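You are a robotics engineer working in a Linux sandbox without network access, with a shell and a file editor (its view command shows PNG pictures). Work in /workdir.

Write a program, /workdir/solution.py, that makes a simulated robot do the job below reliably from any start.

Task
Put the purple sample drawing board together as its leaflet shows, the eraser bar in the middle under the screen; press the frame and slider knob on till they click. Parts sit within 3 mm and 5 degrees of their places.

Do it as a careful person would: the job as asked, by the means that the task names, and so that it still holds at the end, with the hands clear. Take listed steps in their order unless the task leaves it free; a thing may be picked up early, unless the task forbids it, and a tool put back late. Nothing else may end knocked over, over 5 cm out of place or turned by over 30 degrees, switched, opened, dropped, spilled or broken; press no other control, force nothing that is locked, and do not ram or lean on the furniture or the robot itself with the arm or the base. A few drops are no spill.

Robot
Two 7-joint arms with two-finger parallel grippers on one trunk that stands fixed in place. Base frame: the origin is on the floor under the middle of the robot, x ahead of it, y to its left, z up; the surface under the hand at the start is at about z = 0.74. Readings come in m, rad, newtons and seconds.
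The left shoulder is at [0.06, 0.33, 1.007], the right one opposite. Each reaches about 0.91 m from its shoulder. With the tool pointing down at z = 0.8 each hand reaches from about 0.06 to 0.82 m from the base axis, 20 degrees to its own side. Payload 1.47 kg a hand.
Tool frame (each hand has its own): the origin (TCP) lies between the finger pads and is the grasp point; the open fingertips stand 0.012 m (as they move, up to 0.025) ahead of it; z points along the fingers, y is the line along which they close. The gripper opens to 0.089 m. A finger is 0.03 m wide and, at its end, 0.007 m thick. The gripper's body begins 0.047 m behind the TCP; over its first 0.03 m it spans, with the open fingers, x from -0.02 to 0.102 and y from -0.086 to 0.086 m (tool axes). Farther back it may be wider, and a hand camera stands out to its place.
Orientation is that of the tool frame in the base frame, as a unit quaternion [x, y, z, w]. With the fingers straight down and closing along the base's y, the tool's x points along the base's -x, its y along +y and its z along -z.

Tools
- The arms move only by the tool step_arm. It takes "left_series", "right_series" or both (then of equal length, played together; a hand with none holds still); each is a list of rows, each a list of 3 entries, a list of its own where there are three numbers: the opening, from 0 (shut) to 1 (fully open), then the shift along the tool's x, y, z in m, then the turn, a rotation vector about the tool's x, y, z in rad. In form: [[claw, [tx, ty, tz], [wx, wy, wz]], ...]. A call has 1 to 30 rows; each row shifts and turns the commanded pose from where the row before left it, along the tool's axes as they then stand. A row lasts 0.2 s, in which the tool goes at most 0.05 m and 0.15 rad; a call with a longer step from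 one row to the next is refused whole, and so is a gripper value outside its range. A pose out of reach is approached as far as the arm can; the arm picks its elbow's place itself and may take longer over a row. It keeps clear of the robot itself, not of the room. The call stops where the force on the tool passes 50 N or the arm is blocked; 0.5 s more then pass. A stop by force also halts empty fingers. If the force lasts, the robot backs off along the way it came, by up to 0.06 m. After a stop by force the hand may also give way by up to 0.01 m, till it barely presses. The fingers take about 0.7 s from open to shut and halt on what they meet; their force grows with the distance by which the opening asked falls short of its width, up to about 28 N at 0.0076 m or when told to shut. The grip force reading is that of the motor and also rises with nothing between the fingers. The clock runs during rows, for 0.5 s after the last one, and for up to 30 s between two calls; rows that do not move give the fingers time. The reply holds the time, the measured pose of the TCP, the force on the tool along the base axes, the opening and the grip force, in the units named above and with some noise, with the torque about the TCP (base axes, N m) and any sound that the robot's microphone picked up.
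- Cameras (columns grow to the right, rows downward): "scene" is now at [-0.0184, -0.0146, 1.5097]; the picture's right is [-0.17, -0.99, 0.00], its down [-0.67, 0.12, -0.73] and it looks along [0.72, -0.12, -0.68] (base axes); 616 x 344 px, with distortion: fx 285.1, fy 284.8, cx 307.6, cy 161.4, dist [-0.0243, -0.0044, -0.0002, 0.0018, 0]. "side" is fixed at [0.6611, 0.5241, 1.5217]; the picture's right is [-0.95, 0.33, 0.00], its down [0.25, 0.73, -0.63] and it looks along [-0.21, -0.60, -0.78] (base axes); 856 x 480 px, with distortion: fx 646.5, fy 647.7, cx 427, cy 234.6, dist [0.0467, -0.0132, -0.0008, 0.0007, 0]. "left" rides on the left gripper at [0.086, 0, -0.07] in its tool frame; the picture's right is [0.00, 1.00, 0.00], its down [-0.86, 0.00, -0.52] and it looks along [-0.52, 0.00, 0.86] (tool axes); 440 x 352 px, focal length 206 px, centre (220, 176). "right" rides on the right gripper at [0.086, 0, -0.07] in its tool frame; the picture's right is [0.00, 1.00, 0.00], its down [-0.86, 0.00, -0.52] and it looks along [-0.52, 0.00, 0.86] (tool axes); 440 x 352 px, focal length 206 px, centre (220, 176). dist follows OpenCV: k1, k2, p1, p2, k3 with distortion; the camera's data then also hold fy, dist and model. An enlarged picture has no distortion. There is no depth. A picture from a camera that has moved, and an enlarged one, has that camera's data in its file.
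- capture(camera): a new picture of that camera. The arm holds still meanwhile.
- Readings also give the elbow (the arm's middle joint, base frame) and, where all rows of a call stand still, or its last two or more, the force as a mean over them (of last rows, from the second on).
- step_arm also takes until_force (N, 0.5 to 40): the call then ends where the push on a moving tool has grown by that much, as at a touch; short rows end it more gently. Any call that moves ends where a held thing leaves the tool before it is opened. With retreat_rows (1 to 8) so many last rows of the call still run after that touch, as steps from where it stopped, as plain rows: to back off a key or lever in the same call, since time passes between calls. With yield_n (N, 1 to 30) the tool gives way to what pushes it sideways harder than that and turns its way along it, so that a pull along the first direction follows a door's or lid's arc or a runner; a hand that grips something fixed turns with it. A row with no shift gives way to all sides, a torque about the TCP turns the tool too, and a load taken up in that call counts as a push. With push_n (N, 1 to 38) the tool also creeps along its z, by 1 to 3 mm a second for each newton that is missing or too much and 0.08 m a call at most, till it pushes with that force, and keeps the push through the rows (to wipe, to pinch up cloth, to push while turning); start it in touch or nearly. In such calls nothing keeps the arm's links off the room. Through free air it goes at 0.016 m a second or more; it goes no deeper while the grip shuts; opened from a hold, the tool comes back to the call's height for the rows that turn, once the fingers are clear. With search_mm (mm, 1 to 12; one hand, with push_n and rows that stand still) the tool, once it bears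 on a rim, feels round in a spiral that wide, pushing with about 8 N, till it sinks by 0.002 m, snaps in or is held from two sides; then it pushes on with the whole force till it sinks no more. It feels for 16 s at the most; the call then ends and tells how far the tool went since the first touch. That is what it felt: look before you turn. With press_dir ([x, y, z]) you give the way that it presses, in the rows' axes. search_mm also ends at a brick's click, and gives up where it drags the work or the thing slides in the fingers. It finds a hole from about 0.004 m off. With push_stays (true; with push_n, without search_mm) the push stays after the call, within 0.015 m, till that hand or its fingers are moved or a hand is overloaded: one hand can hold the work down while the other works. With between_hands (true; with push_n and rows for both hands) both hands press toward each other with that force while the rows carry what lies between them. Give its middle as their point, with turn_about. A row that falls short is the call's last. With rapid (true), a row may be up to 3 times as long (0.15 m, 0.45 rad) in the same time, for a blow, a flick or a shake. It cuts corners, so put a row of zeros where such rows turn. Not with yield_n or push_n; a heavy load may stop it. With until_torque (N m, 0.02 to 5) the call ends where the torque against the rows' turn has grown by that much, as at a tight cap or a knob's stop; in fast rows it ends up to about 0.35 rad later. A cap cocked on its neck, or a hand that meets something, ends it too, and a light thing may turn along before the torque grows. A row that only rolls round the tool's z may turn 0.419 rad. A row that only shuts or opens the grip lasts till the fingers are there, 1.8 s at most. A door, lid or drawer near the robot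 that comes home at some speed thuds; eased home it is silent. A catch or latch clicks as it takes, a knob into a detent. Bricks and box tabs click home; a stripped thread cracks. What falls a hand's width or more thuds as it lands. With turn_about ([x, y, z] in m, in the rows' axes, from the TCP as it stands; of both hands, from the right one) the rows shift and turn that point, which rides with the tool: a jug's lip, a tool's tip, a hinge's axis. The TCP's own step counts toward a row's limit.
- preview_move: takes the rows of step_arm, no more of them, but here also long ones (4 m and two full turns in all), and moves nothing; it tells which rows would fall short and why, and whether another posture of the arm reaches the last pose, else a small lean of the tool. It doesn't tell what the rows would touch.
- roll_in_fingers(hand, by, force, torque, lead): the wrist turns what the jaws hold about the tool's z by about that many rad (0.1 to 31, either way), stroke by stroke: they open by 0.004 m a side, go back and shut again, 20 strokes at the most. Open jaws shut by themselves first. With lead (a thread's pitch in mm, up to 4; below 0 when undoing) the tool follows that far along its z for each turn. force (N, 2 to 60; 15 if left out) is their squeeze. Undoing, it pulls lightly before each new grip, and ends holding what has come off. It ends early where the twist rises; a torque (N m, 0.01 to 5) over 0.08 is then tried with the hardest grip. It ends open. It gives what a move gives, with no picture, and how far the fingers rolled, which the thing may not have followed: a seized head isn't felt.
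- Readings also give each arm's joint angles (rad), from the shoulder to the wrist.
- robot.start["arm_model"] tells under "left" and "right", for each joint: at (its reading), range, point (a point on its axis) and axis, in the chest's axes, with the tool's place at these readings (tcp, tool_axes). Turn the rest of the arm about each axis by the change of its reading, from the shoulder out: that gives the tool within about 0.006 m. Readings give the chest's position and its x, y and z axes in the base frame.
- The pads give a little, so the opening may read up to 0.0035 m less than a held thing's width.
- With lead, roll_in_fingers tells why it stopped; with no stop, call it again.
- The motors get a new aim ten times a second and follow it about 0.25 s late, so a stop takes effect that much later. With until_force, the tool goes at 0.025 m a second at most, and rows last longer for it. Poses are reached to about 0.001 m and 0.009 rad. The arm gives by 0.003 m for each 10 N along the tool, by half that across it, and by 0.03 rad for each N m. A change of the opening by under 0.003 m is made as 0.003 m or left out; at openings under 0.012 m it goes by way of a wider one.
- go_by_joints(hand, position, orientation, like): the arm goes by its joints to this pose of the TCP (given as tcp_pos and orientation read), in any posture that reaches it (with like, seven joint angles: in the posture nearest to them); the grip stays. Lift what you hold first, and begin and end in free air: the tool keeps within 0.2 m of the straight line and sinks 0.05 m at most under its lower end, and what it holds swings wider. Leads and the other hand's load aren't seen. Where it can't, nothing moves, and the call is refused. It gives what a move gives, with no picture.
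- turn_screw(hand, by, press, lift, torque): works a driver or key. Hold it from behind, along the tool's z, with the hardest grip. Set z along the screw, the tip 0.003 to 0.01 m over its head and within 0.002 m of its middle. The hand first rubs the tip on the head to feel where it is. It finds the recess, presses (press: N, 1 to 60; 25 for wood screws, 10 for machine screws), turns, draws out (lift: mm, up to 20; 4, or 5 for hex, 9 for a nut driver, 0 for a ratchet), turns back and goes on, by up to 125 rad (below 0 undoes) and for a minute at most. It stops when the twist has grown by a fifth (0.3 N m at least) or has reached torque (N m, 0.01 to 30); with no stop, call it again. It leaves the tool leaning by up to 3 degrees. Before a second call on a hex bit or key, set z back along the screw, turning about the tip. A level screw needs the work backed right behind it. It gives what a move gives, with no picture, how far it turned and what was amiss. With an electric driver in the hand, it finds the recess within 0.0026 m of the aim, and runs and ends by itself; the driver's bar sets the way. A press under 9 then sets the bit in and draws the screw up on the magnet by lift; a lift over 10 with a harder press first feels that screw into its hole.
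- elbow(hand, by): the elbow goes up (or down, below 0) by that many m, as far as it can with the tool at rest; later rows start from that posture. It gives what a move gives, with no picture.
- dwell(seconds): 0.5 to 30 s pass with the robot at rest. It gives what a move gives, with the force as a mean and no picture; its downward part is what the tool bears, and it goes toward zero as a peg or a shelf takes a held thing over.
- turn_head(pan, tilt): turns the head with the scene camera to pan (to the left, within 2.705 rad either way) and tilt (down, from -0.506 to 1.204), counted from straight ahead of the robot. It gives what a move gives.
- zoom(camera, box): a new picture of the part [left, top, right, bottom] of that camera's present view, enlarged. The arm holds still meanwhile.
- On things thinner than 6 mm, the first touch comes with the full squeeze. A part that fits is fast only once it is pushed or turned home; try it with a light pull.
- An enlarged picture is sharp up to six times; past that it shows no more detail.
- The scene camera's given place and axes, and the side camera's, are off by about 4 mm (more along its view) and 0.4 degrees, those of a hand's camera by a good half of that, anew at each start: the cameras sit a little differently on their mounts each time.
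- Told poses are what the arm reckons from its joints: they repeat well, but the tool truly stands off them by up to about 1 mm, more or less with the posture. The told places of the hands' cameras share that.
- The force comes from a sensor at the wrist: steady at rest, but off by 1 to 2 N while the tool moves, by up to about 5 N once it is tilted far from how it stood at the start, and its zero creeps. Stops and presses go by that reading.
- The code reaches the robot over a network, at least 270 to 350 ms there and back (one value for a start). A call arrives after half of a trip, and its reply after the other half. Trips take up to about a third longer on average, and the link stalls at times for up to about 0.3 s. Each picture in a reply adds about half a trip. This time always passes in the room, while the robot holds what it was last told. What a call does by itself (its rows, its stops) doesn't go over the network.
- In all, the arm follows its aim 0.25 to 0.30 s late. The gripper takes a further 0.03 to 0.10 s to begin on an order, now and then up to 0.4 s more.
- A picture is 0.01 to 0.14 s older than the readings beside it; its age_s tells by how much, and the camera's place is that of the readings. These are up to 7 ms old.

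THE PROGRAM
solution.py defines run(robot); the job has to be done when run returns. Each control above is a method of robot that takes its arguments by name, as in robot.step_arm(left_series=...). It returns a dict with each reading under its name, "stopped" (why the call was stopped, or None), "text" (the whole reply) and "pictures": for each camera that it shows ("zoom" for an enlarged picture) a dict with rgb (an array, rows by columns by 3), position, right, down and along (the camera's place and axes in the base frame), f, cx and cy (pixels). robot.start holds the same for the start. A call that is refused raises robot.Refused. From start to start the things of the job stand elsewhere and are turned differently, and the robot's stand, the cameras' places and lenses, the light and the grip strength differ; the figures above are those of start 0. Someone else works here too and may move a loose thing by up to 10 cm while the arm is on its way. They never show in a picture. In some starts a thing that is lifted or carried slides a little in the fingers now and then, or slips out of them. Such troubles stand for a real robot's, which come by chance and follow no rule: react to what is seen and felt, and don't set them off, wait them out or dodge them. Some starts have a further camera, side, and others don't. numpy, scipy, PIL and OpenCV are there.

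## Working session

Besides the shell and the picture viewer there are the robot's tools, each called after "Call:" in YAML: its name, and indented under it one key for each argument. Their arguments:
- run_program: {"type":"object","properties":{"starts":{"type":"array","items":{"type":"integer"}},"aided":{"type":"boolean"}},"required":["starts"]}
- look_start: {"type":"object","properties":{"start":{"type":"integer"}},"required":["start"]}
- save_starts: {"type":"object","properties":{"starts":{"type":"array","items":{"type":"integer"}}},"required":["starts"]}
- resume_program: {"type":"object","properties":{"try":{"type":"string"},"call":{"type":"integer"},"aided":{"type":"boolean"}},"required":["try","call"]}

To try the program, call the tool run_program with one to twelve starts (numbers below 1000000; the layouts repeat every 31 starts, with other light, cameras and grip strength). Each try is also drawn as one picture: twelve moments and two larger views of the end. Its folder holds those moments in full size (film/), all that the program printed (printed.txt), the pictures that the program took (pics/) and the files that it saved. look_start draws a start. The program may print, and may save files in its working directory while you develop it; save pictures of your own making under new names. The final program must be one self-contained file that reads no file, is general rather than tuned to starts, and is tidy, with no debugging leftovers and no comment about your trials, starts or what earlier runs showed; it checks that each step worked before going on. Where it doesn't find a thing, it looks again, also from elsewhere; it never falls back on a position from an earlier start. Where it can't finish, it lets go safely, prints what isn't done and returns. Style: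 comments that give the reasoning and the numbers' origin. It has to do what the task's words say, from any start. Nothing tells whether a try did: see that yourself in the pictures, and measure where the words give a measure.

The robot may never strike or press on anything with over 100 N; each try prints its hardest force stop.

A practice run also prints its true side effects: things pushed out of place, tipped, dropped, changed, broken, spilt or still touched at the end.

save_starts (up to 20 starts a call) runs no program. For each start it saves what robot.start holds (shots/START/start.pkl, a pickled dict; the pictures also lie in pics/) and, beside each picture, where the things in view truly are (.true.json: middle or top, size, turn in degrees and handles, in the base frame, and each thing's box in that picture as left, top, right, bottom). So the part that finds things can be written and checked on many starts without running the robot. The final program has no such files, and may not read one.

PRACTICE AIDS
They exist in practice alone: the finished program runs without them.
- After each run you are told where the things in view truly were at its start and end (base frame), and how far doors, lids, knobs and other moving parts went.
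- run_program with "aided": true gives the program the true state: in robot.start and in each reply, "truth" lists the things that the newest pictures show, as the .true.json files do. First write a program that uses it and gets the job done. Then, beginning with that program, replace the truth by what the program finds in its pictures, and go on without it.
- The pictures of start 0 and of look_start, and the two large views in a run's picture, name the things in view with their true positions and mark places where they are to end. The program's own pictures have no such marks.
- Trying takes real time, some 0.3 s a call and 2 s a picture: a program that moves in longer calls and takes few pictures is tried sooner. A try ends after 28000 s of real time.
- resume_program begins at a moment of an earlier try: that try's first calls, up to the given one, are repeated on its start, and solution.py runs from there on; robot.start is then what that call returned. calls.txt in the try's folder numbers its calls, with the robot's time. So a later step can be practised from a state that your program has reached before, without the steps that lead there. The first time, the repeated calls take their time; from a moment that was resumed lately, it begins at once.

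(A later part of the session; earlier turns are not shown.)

```bash
cd /workdir && cat src/h_job.py
```

```text
# ---------------------------------------------------------------------------------------------
# The job
# ---------------------------------------------------------------------------------------------

TRIES = 6  # for each part
FLAT_ON_TABLE = np.array([1, 1, 0.1, 0.02, 0.02, 1])  # narrows a spread for what stands on the table


def rolled_upright(T):
    """The stylus looks the same however it is rolled, so take its y as level."""
    y = np.cross(UP, T[:3, 0])
    y /= length(y)
    return pose(T[:3, 3], np.column_stack([T[:3, 0], y, np.cross(T[:3, 0], y)]))


def best_of(fits):
    """A pose that hides most of the part is easy to fit, so the number of edges found counts too."""
    most = max(fit.count * fit.score for fit in fits)
    return max(fits, key=lambda fit: fit.score * min(fit.count * fit.score / (0.8 * most + 1), 1))


class Job:
    def __init__(self, robot):
        self.link = Link(robot)
        self.arms = [Arm(self.link, side) for side in ("left", "right")]
        self.table = Table()
        self.head_error = np.zeros(3)  # what puts the head camera's places on those of the hands
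        self.shunned = []  # tool poses at which a grip failed
        self.mistaken = []  # places where a close look showed no part
        self.clicked = set()
        self.presses = collections.Counter()
        self.load = None  # (part, its pose in the tool frame) while one is held
        self.case_measured = False

    # -- getting about

    def handiest(self, point):
        return min(self.arms, key=lambda arm: length(arm.shoulder - point) + 0.1 * arm.parked)

    def travel(self, arm, goal):
        """Goes up, across and down, clear of all that is known, to the goal or as low over it as is safe."""
        for other in self.arms:
            if other is not arm and not other.parked:
                self.park(other)
        body, margin, carried = skin(gripper(max(arm.gap, arm.opening))), 20 * MM, None
        if self.load:
            carried, held = self.load
            body, margin = np.vstack([body, carry(held, carried.hull_points)]), 10 * MM
        relief = self.table.relief(without=carried).widened(10 * MM)
        way = np.array([arm.aim] + arm.route(arm.aim, goal, stride=0.01))
        safe = way[:, 2, 3] + margin - relief.headroom(way, body)
        corners = [shifted(T, UP * max(safe.max() - T[2, 3], 0)) for T in (arm.aim, goal)]
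        end = shifted(goal, UP * max(safe[-1] - goal[2, 3], 0))
        if corners[0][2, 3] > arm.aim[2, 3] + MM:
            arm.rise(corners[0][2, 3] - arm.aim[2, 3])
        if corners[1][2, 3] > end[2, 3] + MM:
            arm.go(corners[1], within=4 * MM)
        arm.go(end)

    def park(self, arm):
        """Beside its shoulder a hand is clear of the other arm and of the head camera's view."""
        place = np.array([0.33, 0.56 * arm.sign, 0.98])
        if arm.aim[2, 3] < 0.86:
            arm.rise(0.87 - arm.aim[2, 3])
        arm.go(pose(place, pointing_down(arm.heading(place) - 0.6 * arm.sign)), within=0.01)
        arm.parked = True

    def views_of(self, arm, point, size, swings):
        views = []
        for swing in swings:
            self.travel(arm, arm.viewpoint(point, swing * DEG, max(0.19, 0.85 * size)))
            views.append(arm.look(point, size))
        return views

    # -- finding things

    def overview(self):
        """The table as the head camera sees it, in four enlarged pictures."""
        for arm in self.arms:
            if not arm.parked:
                self.park(arm)
        self.link("turn_head", pan=0, tilt=0.9)
        whole = self.link("capture", camera="scene")["pictures"]["scene"]
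        uv = View.of(whole).project([(x, y, TABLE) for x in (0.3, 0.95) for y in (-0.56, 0.54)])
        columns, rows = np.linspace(uv.min(0), uv.max(0), 3).T
        tiles = [self.link("zoom", camera="scene", box=[columns[i] - 3, rows[k] - 3, columns[i + 1] + 3, rows[k + 1] + 3])
                 ["pictures"]["zoom"] for i in (0, 1) for k in (0, 1)]
        view = stitched(tiles, table_grey(whole))
        view.camera = shifted(view.camera, self.head_error)
        return Overview(view)

    def survey(self):
        """Finds the case, the loose parts and all else on the table anew."""
        overview, table = self.overview(), self.table
        found = overview.sightings(CASE, Relief())
        if not found:
            raise Trouble("the case is not to be seen")
        seen, known = found[0][1], table.poses.get(CASE)
        if known is None or length(seen[:2, 3] - known[:2, 3]) > 5 * MM or abs(np.sin(yaw_of(seen) - yaw_of(known))) > 0.04:
            if known is not None and np.cos(yaw_of(seen) - yaw_of(known)) < 0:
                seen = seen @ pose(yaw=np.pi)  # from afar its two ends look alike
            table.place_case(seen)
            self.case_measured = False
        self.sight_parts(overview)
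        if not self.case_measured:
            self.measure_case(self.handiest(seen[:3, 3]))
            shift = (table.poses[CASE] - seen)[:3, 3] * (1, 1, 0)
            self.head_error += shift
            overview.view.camera = shifted(overview.view.camera, shift)
            self.sight_parts(overview)

    def sight_parts(self, overview):
        table = self.table
        loose = [part for part in PARTS if part not in table.seated]
        for part in loose:
            table.poses.pop(part, None)
        relief = table.parts_relief()
        for part in loose:
            self.sight(part, overview, relief)
        table.map_the_rest(overview)

    def sight(self, part, overview, relief):
        found = [(likeness - 0.3 * sum(length(T[:2, 3] - p[:2]) < 0.02 for p in self.mistaken), T)
                 for likeness, T in overview.sightings(part, relief)]
        likeness, T = max(found, key=lambda f: f[0], default=(0, None))
        if likeness > 0.2:
            self.table.poses[part] = T

    def search(self, part):
        """Looks over the table with the hands, from both sides, for a part that the head can't see."""
        places = [self.table.middle(CASE)] + [np.array([x, y, TABLE]) for y in (0.2, -0.2) for x in (0.7, 0.45)]
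        for place, swing in itertools.product(places, (-75, 75)):
            view, = self.views_of(self.handiest(place), place, 0.33, [swing])
            self.sight(part, Overview(view), self.table.parts_relief())
            if part in self.table.poses:
                return
        raise Trouble("it is not to be seen")

    def measure_case(self, arm):
        """Three views from round the case show where it is, and how the camera sits on the hand."""
        table, first = self.table, arm.mount is None
        self.case_measured = False
        views = self.views_of(arm, table.middle(CASE), 0.28, (50 * arm.sign, 0, -50 * arm.sign))
        spots = [blob_near(view, CASE, table.middle(CASE)) for view in views]
        if any(spot is None for spot in spots):
            raise Trouble("the case is not where it was")
        relief = table.parts_relief(without=CASE).widened(2 * MM)
        turns = [table.poses[CASE][:3, :3] @ turn(UP * a) for a in (0, np.pi)]
        fit = max((Fit(CASE, pose(np.r_[T[:2, 3], TABLE], yaw=yaw_of(T)), views, spread(5, 1, 1, 3) * FLAT_ON_TABLE,
                       7 * MM, relief, calibrate=first)
                   for _, T in match_shape(CASE, views, spots, turns, TABLE)), key=lambda fit: fit.score)
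        if fit.score < 0.65:
            raise Trouble("the case is not where it was")
        if first:
            arm.mount = fit.mount
        table.place_case(fit.T)
        self.case_measured = True

    def refit_case(self, views, relief):
        """The case as these views show it: a part in them then shares the camera's errors.

        The case is light, so a finger or a part that rubs on it may have pushed it along.
        """
        relief, best = relief.widened(2 * MM), None
        for across, yaw, reach in (0.8, 0.25, 2), (3, 1.5, 6), (6, 3, 12):
            fit = Fit(CASE, self.table.poses[CASE], views, spread(across, 4, 2, yaw) * FLAT_ON_TABLE, reach * MM, relief)
            best = fit if best is None or fit.score > best.score + 0.05 else best
            if best.score > 0.88:
                break
        if best.score < 0.6:
            self.case_measured = False
            raise Trouble("the case is not where it was")
        self.table.place_case(best.T)
        for view, sway in zip(views, best.sways):
            view.camera, view.sway = shifted(view.camera, sway), 0.1 * MM

    def seat(self, part):
        """Where the part belongs. The knob belongs on the eraser's peg, wherever that has slid."""
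        case = self.table.poses[CASE]
        seat = SEATS[part].T.copy()
        if part is KNOB:
            seat[:2, 3] = carry(inverse(case) @ self.table.poses[ERASER], PEG)[:2]
        return case @ seat

    def near_seat(self, part):
        return length(self.table.middle(part) - carry(self.seat(part), part.middle)) < 20 * MM

    def misplacement(self, part):
        """How far the part is from its seat: (aside, above), both at its worst corner."""
        T = self.table.poses[part]
        corners = part.corners * ((0, 0, 1) if part.turns == ROUND else (1, 0, 0) if part is STYLUS else 1)
        errors = min((carry(T, corners) - carry(seat, corners) for seat in part.twins(self.seat(part))),
                     key=lambda e: length(e).max())
        note(f"aside {length(errors[:, :2]).max() / MM:.2f} above {errors[:, 2].max() / MM:.2f}")
        return length(errors[:, :2]).max(), errors[:, 2].max()

    def locate(self, arm, part):
        """Measures the part, however it lies, in two views from near by."""
        table, point = self.table, self.table.middle(part)
        if arm.mount is None:
            self.measure_case(arm)
        at_home = part in table.seated or self.near_seat(part)
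        swings = sorted((-35, 35), key=lambda s: abs(s * DEG - arm.twist(yaw_of(arm.aim), arm.aim[:3, 3])))
        views = self.views_of(arm, point, max(2 * part.radius + 45 * MM, 0.13 * at_home), swings)
        if at_home:
            self.refit_case(views, table.parts_relief(without=CASE))
        guesses = [table.poses[part]]
        if at_home:
            seat = min(part.twins(self.seat(part)), key=lambda T: length(offset(T, guesses[0])[3:]))
            slides = range(-40, 41, 4) if part is ERASER and SCREEN in table.seated else [0]
            guesses += [seat @ pose((x * MM, 0, 0)) for x in slides]
        relief = table.parts_relief(without=part).widened(1 * MM)
        fits = [Fit(part, T, views, spread(2, 2, 3, 3), 3 * MM, relief) for T in guesses]
        spots = [blob_near(view, part, point) for view in views]
        for tilts in ((0, *LEANING), FALLEN) if all(spot is not None for spot in spots) else ():
            for _, T in match_shape(part, views, spots, attitudes(part, tilts), point[2] - part.middle[2])[:6]:
                fits.append(Fit(part, T, views, spread(3, 4, 10, 8), 4 * MM, relief))
            if best_of(fits).score > 0.85:
                break
        fit = best_of(fits)
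        if fit.score < 0.55 or fit.count < 60:
            self.mistaken.append(point)
            raise Trouble("it is not where it seemed to be")
        table.poses[part] = rolled_upright(fit.T) if part is STYLUS else fit.T

        # That a thing stands level, or on the table, is known better than it can be seen.
        if tilt_of(table.poses[part]) < 15 * DEG:
            level = pose(table.middle(part), yaw=yaw_of(table.poses[part])) @ pose(-part.middle)
            standing = part.resting(level, TABLE)
            T, up = (standing, 0.15) if abs(level[2, 3] - standing[2, 3]) < 2.5 * MM else (level, 1.5)
            upright = Fit(part, T, views, spread(1.5, up, 0.02, 1.5), 2 * MM, relief)
            if upright.score > fit.score - (0.15 if part.radius < 25 * MM else 0.05):
                table.poses[part] = upright.T

    # -- handling them

    def grasp(self, part, plan):
        arm, hold, table = plan.arm, plan.hold, self.table
        if not np.isfinite(plan.cost):
            raise Trouble("no grip reaches it")
        if arm.mount is None:
            self.measure_case(arm)
        self.travel(arm, shifted(table.poses[part] @ plan.grip, UP * 20 * MM))
        # It may have been moved meanwhile, and this posture has its own small errors.
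        view = arm.look(table.middle(part), 2 * part.radius + 15 * MM)
        fit = Fit(part, table.poses[part], [view], spread(1, 0.3, 0.2, 1), 3 * MM, table.parts_relief(part).widened(1 * MM))
        if fit.score < 0.5:
            raise Trouble("it is no longer where it was")
        table.poses[part] = fit.T
        grip = fit.T @ plan.grip
        self.shunned.append(grip)
        arm.opening = hold.opening
        arm.go(shifted(grip, UP * (arm.aim[2, 3] - grip[2, 3])), within=0.9 * MM)
        touched = arm.lower(arm.aim[2, 3] - grip[2, 3])
        if touched and arm.tool[2, 3] > grip[2, 3] + 1.2 * MM:
            raise Trouble("the fingers met something on the way down")
        arm.go(shifted(grip, UP * 0.7 * MM * touched), within=0.8 * MM)
        arm.open_to(0)
        if not -3.5 * MM < arm.gap - hold.width < 2 * MM:  # the pads give by up to 3.5 mm
            raise Trouble("the fingers did not close on it")
        self.shunned.pop()
        # Closing has brought the part to the middle between the pads.
        self.load = part, shifted(inverse(arm.tool) @ fit.T, (0, (inverse(grip) @ arm.tool)[1, 3], 0))

    def look_at_load(self, arm):
        part, held = self.load
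        return arm.look(carry(arm.tool @ held, part.middle), max(2 * part.radius + 10 * MM, 0.11))

    def refit_load(self, arm, view):
        """Measures the held part. It is mostly as it was taken, but it may have slid down or swung."""
        part, held = self.load
        T, axes = arm.tool @ held, turn(UP * lean_and_yaw(arm.tool)[1])
        fit = Fit(part, T, [view], np.r_[np.array([0.4, 0.4, 0.2]) * MM, np.array([0.3, 0.3, 1]) * DEG], 1.5 * MM, axes=axes)
        for swing in 0.5, 4:
            unsure = np.r_[np.array([0.2 * swing, 0.3, 1]) * MM, np.array([0.4 * swing, swing, 1]) * DEG]
            if fit.score < 0.85:
                slid = best_of([Fit(part, shifted(T, -UP * down * MM), [view], unsure, 2.5 * MM, axes=axes)
                                for down in (0, 2, 4, 6, 8)])
                fit = slid if slid.score > fit.score + 0.15 else fit
        if fit.score < 0.45:
            raise Trouble("it is not in the fingers as it was")
        self.load = part, inverse(arm.tool) @ fit.T
        view.in_front += [(fit.T, faces) for faces in part.faces]
        return fit.T

    def align(self, arm, twin, height):
        """Brings the held part straight over its seat, by pictures that show it and the case."""
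        part = self.load[0]
        for _ in range(3):
            view = self.look_at_load(arm)
            T = self.refit_load(arm, view)
            self.refit_case([view], self.table.parts_relief(without=(CASE, part)))
            goal = shifted(self.seat(part) @ twin, UP * height)
            error = carry(T, part.corners) - carry(goal, part.corners)
            note(f"align: {length(error[:, :2]).max() / MM:.2f} {abs(error[:, 2]).max() / MM:.2f}")
            goal = goal @ inverse(self.load[1])
            if length(error).max() < 2.5 * MM:
                break
            arm.go(shifted(goal, UP * max(arm.aim[2, 3] - goal[2, 3], 0)))
            if arm.aim[2, 3] - goal[2, 3] > 0.5 * MM and arm.lower(arm.aim[2, 3] - goal[2, 3], gently=2 * MM):
                raise Trouble("it met something over its place")
        arm.settle(goal, carry(self.load[1], part.corners))

    def insert(self, part, plan):
        arm, seat = plan.arm, SEATS[part]
        twin = inverse(self.seat(part)) @ plan.target
        twin[:3, 3] = 0
        self.travel(arm, shifted(plan.target, UP * (seat.entry + 10 * MM)) @ inverse(self.load[1]))

        def missing():
            return (arm.tool @ self.load[1] - self.seat(part))[2, 3]

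        for attempt in range(4):
            self.align(arm, twin, seat.entry + 2 * MM)
            arm.lower(missing() + 0.5 * MM, gently=1)
            note(f"down: missing {missing() / MM:.1f}")
            if missing() > seat.stuck and attempt:
                inward = -turn(UP * arm.heading(arm.aim[:3, 3]))[:, 0]
                way = arm.aim[:3, :3].T @ (0.47 * inward - UP)
                arm.play([arm.aim], push_n=8, search_mm=3, press_dir=(way / length(way)).tolist())
                note(f"searched: missing {missing() / MM:.1f}")
            if missing() < seat.stuck:
                break
            arm.rise(seat.entry + 3 * MM - missing())
        else:
            raise Trouble("it does not go in")
        self.let_go(arm)
        self.table.poses[part] = self.seat(part) @ twin

    def let_go(self, arm):
        part, held = self.load
        self.table.poses[part], self.load = arm.tool @ held, None
        arm.rise(0.7 * MM)  # fingers that bear on the case would drag it along as they open
        arm.open_to(arm.gap + 5 * MM)
        arm.rise(25 * MM)
        arm.open_to(FULLY_OPEN)

    def set_down(self, arm, target):
        tool = target @ inverse(self.load[1])
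        self.travel(arm, shifted(tool, UP * 10 * MM))
        arm.lower(arm.aim[2, 3] - tool[2, 3] + 1.5 * MM, gently=10 * MM)
        self.let_go(arm)

    def has_clicked(self, part):
        """A click that is heard while the frame or the knob is being put on is that part's."""
        if self.link.clicks and part in PUSHES:
            self.clicked.add(part)
        self.link.clicks = 0
        return part in self.clicked

    def press_home(self, part):
        plan = Planner(self.table, self.arms, part, PUSHES).in_place()
        if not np.isfinite(plan.cost):
            raise Trouble("the fingertips can't get at it")
        arm, tool = plan.arm, plan.target @ plan.grip
        self.travel(arm, shifted(tool, UP * 20 * MM))
        arm.open_to(plan.hold.opening)
        arm.go(shifted(tool, UP * 6 * MM))
        arm.press(10 * MM)
        self.presses[part] += 1
        arm.rise(20 * MM)
        arm.open_to(FULLY_OPEN)

    def centre_slider(self):
        """The eraser bar runs lightly, so it may have left the middle. The knob slides it back."""
        table = self.table
        for _ in range(4):
            case = table.poses[CASE]
            away = case[:3, 0] * (inverse(case) @ table.poses[KNOB])[0, 3]
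            table.poses[ERASER] = shifted(self.seat(ERASER), away)
            note(f"slider {length(away) / MM:.1f}")
            if length(away) < 1.3 * MM:  # the bar's play adds up to 1.2 mm at its middle
                return
            plan = Planner(table, self.arms, KNOB).in_place()
            self.grasp(KNOB, plan)
            plan.arm.play(plan.arm.route(plan.arm.aim, shifted(plan.arm.aim, -away), stride=3 * MM), until_force=10)
            self.let_go(plan.arm)
            table.poses[ERASER] = self.seat(ERASER)
            self.locate(plan.arm, KNOB)
        raise Trouble("the slider does not stay in the middle")

    def install(self, part):
        table = self.table
        if part not in table.poses:
            self.search(part)
        if part is KNOB and not self.has_clicked(part):
            self.locate(self.handiest(table.middle(ERASER)), ERASER)
        arm = self.handiest(table.middle(part))
        for _ in range(6):
            self.locate(arm, part)
            aside, above = self.misplacement(part)
            if part in PUSHES:
                # Before its click it stands 1.5 mm high. The knob may have slid along with the bar.
                fast = self.has_clicked(part) or self.presses[part] > 1 and above < 0.7 * MM
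                in_place = abs(above) < 4 * MM and (aside < 5 * MM or fast)
            else:
                fast = in_place = aside < 2 * MM and above < 1.5 * MM
            if in_place and fast:
                table.seated.append(part)
                return
            if in_place:
                self.press_home(part)
                continue
            if part in HANDLES and tilt_of(table.poses[part]) > 50 * DEG:
                lift = {part: [Lift(table.poses[part], *HANDLES[part])]}
                plan = Planner(table, self.arms, part, lift).righting(self.shunned)
            else:
                plan = Planner(table, self.arms, part).plan(self.seat(part), self.shunned)
            self.grasp(part, plan)
            arm = plan.arm
            arm.rise(15 * MM)
            if plan.staged:
                self.set_down(arm, plan.target)
            else:
                self.insert(part, plan)
        raise Trouble("it does not sit")

    def inspect(self):
        """A last look at the parts that the later steps could have disturbed."""
        table = self.table
        for part in (*STAMPS, KNOB):
            table.seated.remove(part)
            self.locate(self.handiest(table.middle(part)), part)
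            if part is not KNOB and max(self.misplacement(part)) > 2.5 * MM:
                raise Trouble(f"the {part.name} has left its place")
            table.seated.append(part)
        self.centre_slider()

    def recover(self):
        """Puts down what is still held, and leaves both hands open and off the table."""
        for arm in self.arms:
            if arm.parked:
                continue
            arm.aim = arm.tool
            if self.load and arm.gap > 3 * MM and self.has_clicked(self.load[0]):
                self.let_go(arm)
            elif self.load and arm.gap > 3 * MM:
                part, held = self.load
                spot = Planner(self.table, self.arms, part).free_spots(arm.tool)[0]
                stops = np.array([part.resting(pose(spot, turn(UP * yaw * DEG) @ (arm.tool @ held)[:3, :3]), TABLE)
                                  for yaw in (0, -30, 30, -60, 60, -90, 90)])
                self.set_down(arm, stops[np.argmin(arm.strain(stops @ inverse(held)) + 0.1 * np.arange(7))])
            elif self.load:
                self.table.poses.pop(self.load[0])
            self.load = None
            if arm.opening < FULLY_OPEN:
                arm.open_to(max(arm.opening, arm.gap + 5 * MM))
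                arm.rise(30 * MM)
                arm.open_to(FULLY_OPEN)

    def do(self):
        """Works through the leaflet. Returns whether all is done and has been inspected."""
        failures, surveyed = collections.Counter(), False
        while max(failures.values(), default=0) < TRIES:
            part = next((part for part in PARTS if part not in self.table.seated), None)
            try:
                if not surveyed:
                    self.recover()
                    self.survey()
                    surveyed = True
                if part is None:
                    self.inspect()
                    return True
                self.install(part)
            except Trouble as trouble:
                print(f"{part.name if part else 'last look'}: {trouble}")
                failures[part] += 1
                surveyed = False
        return False

    def withdraw(self):
        try:
            self.recover()
        except Trouble:  # there is no way to a free spot, so it is put down where it is
            for arm in self.arms:
                if self.load and not arm.parked:
                    arm.aim = arm.tool
                    arm.lower(arm.aim[2, 3] - TABLE)
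                    self.let_go(arm)
        for arm in self.arms:
            if not arm.parked:
                self.park(arm)


def run(robot):
    job = Job(robot)
    done = job.do()
    try:
        job.withdraw()
    except Trouble as trouble:
        print(f"The hands could not be withdrawn: {trouble}")
    undone = [part.name for part in PARTS if part not in job.table.seated]
    print("The drawing board is put together." if done else f"Not done: {', '.join(undone) or 'centring the slider'}.")
```

```bash
cd /workdir && cat src/z_dev.py summ.py t_held.py t_run.py sub.py dev_resume.py; cat layouts.txt | head -50; ls runs
```

```text
# ------------------------------------ development hooks (not in the final program)
import os, pickle, time, traceback
np.set_printoptions(suppress=True, precision=2, linewidth=170)
_LOG = open("log.txt", "a", buffering=1)
_S = dict(calls=0, pics=0, job=None, fits=[], t=time.time())
def note(*a):
    print(f"[{_S['calls']}]", *a, file=_LOG)
_call = Link.__call__
def _logged(self, control, **k):
    r = _call(self, control, **k); _S['calls'] += 1
    opts = {a: b for a, b in k.items() if 'series' not in a and a not in ('box', 'press_dir')}
    if control == 'step_arm' and (opts or r['stopped'] or 'heard' in r):
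        h = 'left' if 'left_series' in k else 'right'
        extra = [l for l in r['text'].split('\n') if not l.startswith(('left_', 'right_', 'chest', 'head', 'clock', 'left joints', 'right joints'))]
        note('   ', h[0], opts, 'F', r[h + '_contact_force'], 'gap', r[h + '_finger_gap'], 'z', r[h + '_tcp_pos'][2], ' | '.join(extra).replace('; the commanded pose is now the measured one', '').replace('the force on the tool changed by as much as was asked', 'touch')[:360])
    return r
Link.__call__ = _logged
_look = Arm.look
def _look2(self, point, size):
    v = _look(self, point, size); v.n = _S['calls']; return v
Arm.look = _look2
_fit = Fit.__init__
def _fit2(self, part, guess, views, unsure, reach, relief=None, **k):
    _fit(self, part, guess, views, unsure, reach, relief, **k)
    if hasattr(views[0], 'n'): _S['fits'].append((self, part, guess, views, relief))
Fit.__init__ = _fit2
def _flush():
    groups = {}
    for f in _S['fits']: groups.setdefault((f[3][0].n, f[1].name), []).append(f)
    _S['fits'] = []
    os.makedirs('ov', exist_ok=True)
    for (n, name), fs in groups.items():
        fit = best_of([f[0] for f in fs]); fit, part, guess, views, relief = next(f for f in fs if f[0] is fit)
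        d = offset(fit.T, fs[0][2])
        note(f'    fit {n} {name}', np.array([f[0].score for f in fs]), fit.count, 'd', np.r_[d[:3] / MM, d[3:] / DEG], 'z', round((fit.T[2, 3] - TABLE) / MM, 1), 'tilt', round(tilt_of(fit.T) / DEG, 1))
        for v in views:
            im = np.clip(v.rgb * 140, 0, 255).astype(np.uint8)[..., ::-1].copy()
            cam = v.camera @ fit.mount
            keep = v.in_front
            if part is not CASE: v.in_front = keep[:8]
            P, uv, N, t = edge_points(part, fit.T, v, cam, relief); v.in_front = keep
            if len(P):
                e, ok = nearest_edges(v, uv, N, 2.5, v.tint(part.colour), t)
                for p, o in zip(uv, ok & (abs(e) < 1.1)): cv2.circle(im, tuple(np.round(p * 16).astype(int)), 10, (0, 255, 0) if o else (0, 0, 255), -1, shift=4)
            cv2.imwrite(f'ov/{v.n:03d}_{name.split()[0]}.jpg', im)
def _wrap(cls, name, show=None):
    f = getattr(cls, name)
    def g(self, *a, **k):
        if show is None: note(name, *[getattr(x, 'name', getattr(x, 'side', '')) for x in a], f"t={_S['job'].link.readings['clock']:.0f}" if _S['job'] else '')
        try:
            r = f(self, *a, **k)
            if show: show(self, r, *a)
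            return r
        except Trouble as t:
            if not hasattr(t, 'told'): t.told = 1; note('TROUBLE', name, t)
            raise
        finally: _flush()
    setattr(cls, name, g)
for _n in ('survey', 'measure_case', 'locate', 'grasp', 'insert', 'set_down', 'install', 'recover', 'press_home', 'search', 'inspect'):
    if hasattr(Job, _n): _wrap(Job, _n)
_wrap(Job, 'refit_case', lambda s, r, *a: None)
def _plan(s, p, *a):
    if p.arm is None: return note("  plan none")
    note(f"  plan {p.arm.side} hold {s.holds.index(p.hold)} pitch {np.degrees(np.arcsin(p.grip[2, 0])):.0f} roll {np.degrees(np.arcsin(p.grip[2, 1])):.0f} cost {p.cost:.1f} staged {p.staged} tilt after {tilt_of(p.target) / DEG:.0f}")
for _n in ('plan', 'in_place', 'righting'): _wrap(Planner, _n, _plan)
_wrap(Arm, 'go', lambda s, r, goal, *a: note('    go miss', np.r_[offset(s.tool, goal)[:3] / MM, offset(s.tool, goal)[3:] / DEG]) if os.environ.get('GO') else None)
def _sight(s, r, ov):
    note('  sighted', {p.name[:3]: tuple(int(x) for x in s.table.middle(p) * 1e3 - (0, 0, 740)) + (int(tilt_of(T) / DEG),) for p, T in s.table.poses.items()})
    cv2.imwrite(f"ov/{_S['calls']:03d}_survey.jpg", np.clip(ov.view.rgb * 140, 0, 255).astype(np.uint8)[..., ::-1])
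_wrap(Job, 'sight_parts', _sight)
_lal = Job.look_at_load
def _lal2(self, arm):
    v = _lal(self, arm); os.makedirs('held', exist_ok=True)
    pickle.dump(dict(part=self.load[0].name, held=self.load[1], tool=arm.tool, rgb=v.rgb.astype(np.float16), camera=v.camera, f=v.f, centre=v.centre,
                     in_front=v.in_front, gap=arm.gap, poses={p.name: T for p, T in self.table.poses.items()}), open(f'held/{v.n:03d}.pkl', 'wb'))
    return v
Job.look_at_load = _lal2
_init = Job.__init__
def _init2(self, robot):
    _init(self, robot); _S['job'] = self; os.makedirs('ov', exist_ok=True)
Job.__init__ = _init2
_run = run
def run(robot):
    try: _run(robot)
    except Exception: note(traceback.format_exc()); raise
    finally: note('mounts', [None if a.mount is None else offset(a.mount, np.eye(4)) * 1e3 for a in _S['job'].arms], 'real', round(time.time() - _S['t']))
import sys,re,glob
for d in sys.argv[1:]:
    L=open(d+'/log.txt').read().split('\n'); o=d.split('/')[-1]+':'
    for l in L:
        m=re.match(r'\[(\d+)\] +(.*)',l)
        if not m:
            if l.strip(): o+='\n   !'+l[:150]
            continue
        n,t=m.groups()
        if t.startswith('install'): o+=f"\n  [{n}]{t.split()[1][:6]}"
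        elif t.startswith('plan'): w=t.split(); o+=' plan none' if w[1]=='none' else f" {w[1][0]}h{w[3]}p{w[5]}r{w[7]}c{w[9]}{'>' if w[11]=='True' else ''}".replace('r0c','c').replace('r-0c','c')
        elif t.startswith('down'): o+=' v'+t.split()[-1]
        elif t.startswith('searched'): o+=' S'+t.split()[-1]
        elif t.startswith('aside'): w=t.split(); o+=f" ({float(w[1]):.1f},{float(w[3]):.1f})" if float(w[1])<20 else ''
        elif t.startswith('TROUBLE'): o+=f" [{n}]!{t[8:].split(';')[0].replace('stopped in row','row').replace('the held thing left the tool','SLIP')[:70]}"
        elif 'heard' in t: o+=' *'+t.split('heard: ')[1][:12]+'@'+re.search(r'F \[.*?, .*?, (.*?)\]',t)[1]
        elif t.startswith(('slider','search ','inspect')): o+=' '+t.split(' t=')[0]
        elif t.startswith('mounts'): o+=f"\n  calls {n} real {t.split()[-1]}"
    print(o)
import pickle,glob,sys,numpy as np,cv2
src=''.join(open(f).read() for f in sorted(glob.glob('src/[a-g]_*.py'))); exec(src)
np.set_printoptions(suppress=True,precision=2,linewidth=170)
BY={p.name:p for p in PARTS+[CASE]}
def load(f):
    d=pickle.load(open(f,'rb')); v=View(d['rgb'].astype(np.float32),d['camera'],d['f'],d['centre']); v.in_front=d['in_front']; d['view']=v; d['P']=BY[d['part']]; return d
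def draw(d,T,s=70,gain=200,label=''):
    v=d['view']; part=d['P']
    P,uv,N,t=edge_points(part,T,v,v.camera,None)
    c=v.project(carry(T,part.middle)); k=280/s
    M=np.array([[k,0,280-k*c[0]],[0,k,280-k*c[1]]])
    im=cv2.warpAffine(np.clip(v.rgb*gain,0,255).astype(np.uint8)[...,::-1],M,(560,560),flags=cv2.INTER_CUBIC)
    if len(P):
        e,ok=nearest_edges(v,uv,N,2.5,v.tint(part.colour),t)
        for p,o in zip(uv,ok&(abs(e)<1.1)): cv2.circle(im,tuple(np.round((p*k+M[:,2])*16).astype(int)),20,(0,255,0) if o else (0,255,255),-1,shift=4)
    cv2.putText(im,label,(4,16),0,0.5,(0,255,255)); return im
def sheet(ims,n=3,f='tmp/m.png'):
    while len(ims)%n: ims.append(ims[0]*0)
    cv2.imwrite(f,np.vstack([np.hstack(ims[i:i+n]) for i in range(0,len(ims),n)]))
if __name__=='__main__':
    sheet([draw(d,d['tool']@d['held'],label=f[-14:]) for f in sys.argv[1:] for d in [load(f)]])
exec(open('t_held.py').read().split("if __name__")[0])
import json
from PIL import Image
def zooms(run):
    calls=[int(l.split()[0]) for l in open(run+'/calls.txt') if l.split()[-1]=='zoom']
    fs=sorted(glob.glob(run+'/pics/*zoom.json'),key=lambda f:int(f.split('/')[-1].split('_')[0]))
    assert len(calls)==len(fs),(len(calls),len(fs))
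    return dict(zip(calls,fs))
def pic(f):
    j=json.load(open(f)); j['rgb']=np.array(Image.open(f[:-4]+'png'))[...,:3]; return j
def grey(run,side): return table_grey(pic(f'{run}/pics/000_{side}.json'))
def sub(path, pairs):
    s=open(path).read()
    for a,b in pairs:
        assert s.count(a)==1, (path, s.count(a), a)
        s=s.replace(a,b)
    open(path,'w').write(s)
def between(path, a, b, new):
    s=open(path).read(); i=s.index(a); j=s.index(b,i) if b else len(s)
    open(path,'w').write(s[:i]+new+s[j:])

def resumed_job(robot, seated, open_first=True):
    pics = {c: robot.capture(camera=c)["pictures"][c] for c in ("left", "right")}
    robot.start["pictures"] = pics
    job = Job(robot)
    for arm in job.arms:
        arm.opening = FULLY_OPEN
    job.survey()
    for p in PARTS[:seated]:
        job.table.poses[p] = job.seat(p); job.table.seated.append(p)
    return job
def tell(r):
    note("TEXT", " | ".join(l for l in r['text'].split('\n') if not l.startswith(('left_', 'right_', 'chest', 'head', 'clock', 'left joints', 'right joints'))))
--- 0 ['scene', 'right', 'left', 'side'] L [0.4326, 0.1656, 0.9988] R [0.5736, -0.2699, 1.0044] [-0.173, 0.752] [-0.0002, -0.0001, 1.007]
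   drawing board case     [0.607, -0.09, 0.75] [0.243, 0.144, 0.02] -90.0 0
   eraser bar             [0.501, 0.092, 0.752] [0.026, 0.089, 0.024] 170.0 0
   screen panel           [0.726, 0.113, 0.76] [0.118, 0.058, 0.007] -91.0 0
   round shape stamp      [0.74, 0.009, 0.751] [0.022, 0.022, 0.022] 97.0 0
   square shape stamp     [0.509, 0.221, 0.751] [0.02, 0.02, 0.022] 46.0 0
   triangle shape stamp   [0.48, -0.154, 0.751] [0.026, 0.022, 0.022] -101.0 0
   drawing stylus         [0.565, 0.115, 0.761] [0.092, 0.011, 0.011] -91.0 13
   screen frame           [0.534, -0.29, 0.748] [0.152, 0.094, 0.016] -176.0 0
   slider knob            [0.743, -0.26, 0.747] [0.021, 0.021, 0.015] 93.0 0
   parts rest             [0.656, 0.114, 0.75] [0.124, 0.23, 0.02] -91.0 0
   drawing board leaflet  [0.892, -0.1, 0.873] [0.42, 0.193, 0.265] -90.0 0
   others ['capital a sign letter', 'capital h sign letter', 'capital b sign letter', 'capital t sign letter']
--- 1 ['scene', 'right', 'left', 'side'] L [0.4123, 0.2724, 1.0726] R [0.4575, -0.0698, 1.0358] [0.042, 0.901] [-0.0, -0.0002, 1.0069]
   drawing board case     [0.604, 0.07, 0.75] [0.243, 0.144, 0.02] -87.0 0
   eraser bar             [0.79, 0.341, 0.752] [0.026, 0.089, 0.024] 17.0 0
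   screen panel           [0.72, 0.28, 0.76] [0.118, 0.058, 0.007] -90.0 0
   round shape stamp      [0.43, 0.156, 0.751] [0.022, 0.022, 0.022] -31.0 0
   square shape stamp     [0.439, 0.285, 0.751] [0.02, 0.02, 0.022] -149.0 0
   triangle shape stamp   [0.749, 0.145, 0.751] [0.026, 0.022, 0.022] -85.0 0
   drawing stylus         [0.559, 0.28, 0.761] [0.092, 0.011, 0.011] -90.0 13
   screen frame           [0.631, -0.172, 0.748] [0.152, 0.094, 0.016] -112.0 0
   slider knob            [0.722, 0.002, 0.747] [0.021, 0.021, 0.015] -120.0 0
   parts rest             [0.65, 0.28, 0.75] [0.124, 0.23, 0.02] -90.0 0
   drawing board leaflet MISSING
   others ['capital a sign letter', 'capital h sign letter', 'capital b sign letter']
--- 2 ['scene', 'right', 'left', 'side'] L [0.5535, 0.3469, 0.995] R [0.4489, -0.1133, 1.0356] [-0.087, 0.908] [0.0001, -0.0002, 1.0071]
   drawing board case     [0.549, -0.037, 0.75] [0.243, 0.144, 0.02] -177.0 0
   eraser bar             [0.645, 0.1, 0.752] [0.026, 0.089, 0.024] -89.0 0
   screen panel           [0.692, 0.221, 0.76] [0.118, 0.058, 0.007] -101.0 0
   round shape stamp      [0.723, -0.089, 0.751] [0.022, 0.022, 0.022] 68.0 0
   square shape stamp     [0.71, -0.021, 0.751] [0.02, 0.02, 0.022] 44.0 0
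   triangle shape stamp   [0.721, 0.054, 0.751] [0.026, 0.022, 0.022] -29.0 0
   drawing stylus         [0.534, 0.253, 0.761] [0.092, 0.011, 0.011] -101.0 13
   screen frame           [0.677, -0.221, 0.748] [0.152, 0.094, 0.016] -128.0 0
   slider knob            [0.567, 0.093, 0.747] [0.021, 0.021, 0.015] -160.0 0
   parts rest             [0.624, 0.235, 0.75] [0.124, 0.23, 0.02] -101.0 0
   drawing board leaflet MISSING
   others ['capital a sign letter', 'capital h sign letter', 'capital b sign letter', 'capital p sign letter', 'capital t sign letter']
--- 3 ['scene', 'right', 'left', 'side'] L [0.4376, 0.1509, 1.0473] R [0.4428, -0.1342, 1.0428] [0.11, 0.869] [0.0001, 0.0, 1.0069]
   drawing board case     [0.608, -0.008, 0.75] [0.243, 0.144, 0.02] -97.0 0
   eraser bar             [0.606, 0.306, 0.758] [0.026, 0.089, 0.024] -10.0 7
   screen panel           [0.707, 0.214, 0.76] [0.118, 0.058, 0.007] -96.0 0
   round shape stamp      [0.737, 0.042, 0.751] [0.022, 0.022, 0.022] -82.0 0
   square shape stamp     [0.748, -0.2, 0.751] [0.02, 0.02, 0.022] -164.0 0
   triangle shape stamp   [0.724, -0.156, 0.751] [0.026, 0.022, 0.022] 96.0 0
   drawing stylus         [0.547, 0.229, 0.761] [0.092, 0.011, 0.011] -96.0 13
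   screen frame           [0.627, -0.258, 0.748] [0.152, 0.094, 0.016] -13.0 0
   slider knob            [0.754, -0.109, 0.747] [0.021, 0.021, 0.015] -15.0 0
   parts rest             [0.637, 0.221, 0.75] [0.124, 0.23, 0.02] -96.0 0
003_start0
004_start7
005_start0
006_start0
007_start0
008_start0
009_start0
010_start0
011_start0
011_start31
011_start62
011_start93
012_start12
012_start26
013_start2
014_start2
015_start2
016_start2
017_start2
018_start2
019_start2
020_start0
020_start12
020_start25
021_start0
022_start0
023_start0
023_start12
024_start32
024_start36
024_start49
024_start50
024_start53
024_start57
024_start59
024_start61
```

```bash
cd /workdir && python3 summ.py runs/024_start50 && ls runs/024_start50 && ls runs/024_start50/pics | head -80 && cat runs/024_start50/printed.txt | head -30
```

```text
024_start50:
  [17]eraser rh1p16c2.2 [39]!grasp it is no longer where it was
  [47]eraser rh1p16c2.2 v2.2 (3.2,2.4) rh1p16c1.9 v0.5 (0.7,-0.6)
  [128]screen lh0p8c5.7 [153]!go the left arm fell short by 30 mm
  [169]screen rh0p8c1.8 v2.0 (0.6,-0.4)
  [209]triang rh0p24c2.6 [225]!grasp the fingers met something on the way down
  [236]triang rh0p32c3.0 [252]!grasp the fingers met something on the way down
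  [263]triang lh0p32c3.0 v0.2 [306]!refit_case the case is not where it was
  [325]triang (7.8,10.3) rh0p24c2.3 v1.4 (0.5,-0.8)
  [364]square lh0p32c2.6 [393]!insert it is not in the fingers as it was [394]!go row 8 (left hand): SLIP
  [405]square lh0p32c2.6 [430]!refit_case the case is not where it was
  [457]square rh0p32c2.6 v0.1 (0.4,-0.6)
  [496]round lh0p24c2.6 [514]!grasp the fingers did not close on it
  [525]round lh0p24c2.6 [538]!grasp the fingers did not close on it
  [549]round lh0p24c2.6 v-0.7 [591]!refit_case the case is not where it was
  [610]round (0.1,-1.0)
  [617]frame rh3p0c0.1 v1.5 (0.4,1.4) rh0p8c0.8 *snap@22.9 (0.1,0.0)
  [680]knob rh0p24c2.9 v1.1 (0.1,1.6) lh0p0c0.7 (0.1,1.7) lh0p0c0.7 (0.1,1.6) lh0p0c0.6 (0.2,1.6) lh0p0c0.7 (0.1,1.5) lh0p0c0.6 [805]!install it does not sit
  [813]knob [819]!locate it is not where it seemed to be
  [826]knob [835]!locate it is not where it seemed to be
  [843]knob [849]!locate it is not where it seemed to be
  [857]knob [865]!locate it is not where it seemed to be
  [873]knob [879]!refit_case the case is not where it was
  calls 881 real 969
calls.txt
film
film.png
held
log.txt
ov
pics
printed.txt
solution.py
000_left.json
000_left.png
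000_right.json
000_right.png
000_scene.json
000_scene.png
000_side.json
000_side.png
006_scene.json
006_scene.png
007_zoom.json
007_zoom.png
008_zoom.json
008_zoom.png
009_zoom.json
009_zoom.png
010_zoom.json
010_zoom.png
014_zoom.json
014_zoom.png
018_zoom.json
018_zoom.png
021_zoom.json
021_zoom.png
027_zoom.json
027_zoom.png
030_zoom.json
030_zoom.png
034_zoom.json
034_zoom.png
038_zoom.json
038_zoom.png
041_zoom.json
041_zoom.png
050_zoom.json
050_zoom.png
056_scene.json
056_scene.png
057_zoom.json
057_zoom.png
058_zoom.json
058_zoom.png
059_zoom.json
059_zoom.png
060_zoom.json
060_zoom.png
064_zoom.json
064_zoom.png
068_zoom.json
068_zoom.png
076_zoom.json
076_zoom.png
091_zoom.json
091_zoom.png
096_zoom.json
096_zoom.png
114_zoom.json
114_zoom.png
117_zoom.json
117_zoom.png
123_zoom.json
123_zoom.png
134_zoom.json
134_zoom.png
139_zoom.json
139_zoom.png
152_zoom.json
152_zoom.png
156_zoom.json
156_zoom.png
162_zoom.json
162_zoom.png
165_zoom.json
165_zoom.png
171_zoom.json
171_zoom.png
197_scene.json
197_scene.png
198_zoom.json
198_zoom.png
eraser bar: it is no longer where it was
screen: the left arm fell short by 30 mm
triangle stamp: the fingers met something on the way down
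triangle stamp: the fingers met something on the way down
triangle stamp: the case is not where it was
square stamp: it is not in the fingers as it was
square stamp: stopped in row 8 (left hand): the held thing left the tool; the commanded pose is now the measured one
square stamp: the case is not where it was
round stamp: the fingers did not close on it
round stamp: the fingers did not close on it
round stamp: the case is not where it was
knob: it does not sit
knob: it is not where it seemed to be
knob: it is not where it seemed to be
knob: it is not where it seemed to be
knob: it is not where it seemed to be
knob: the case is not where it was
Not done: knob, stylus.
```

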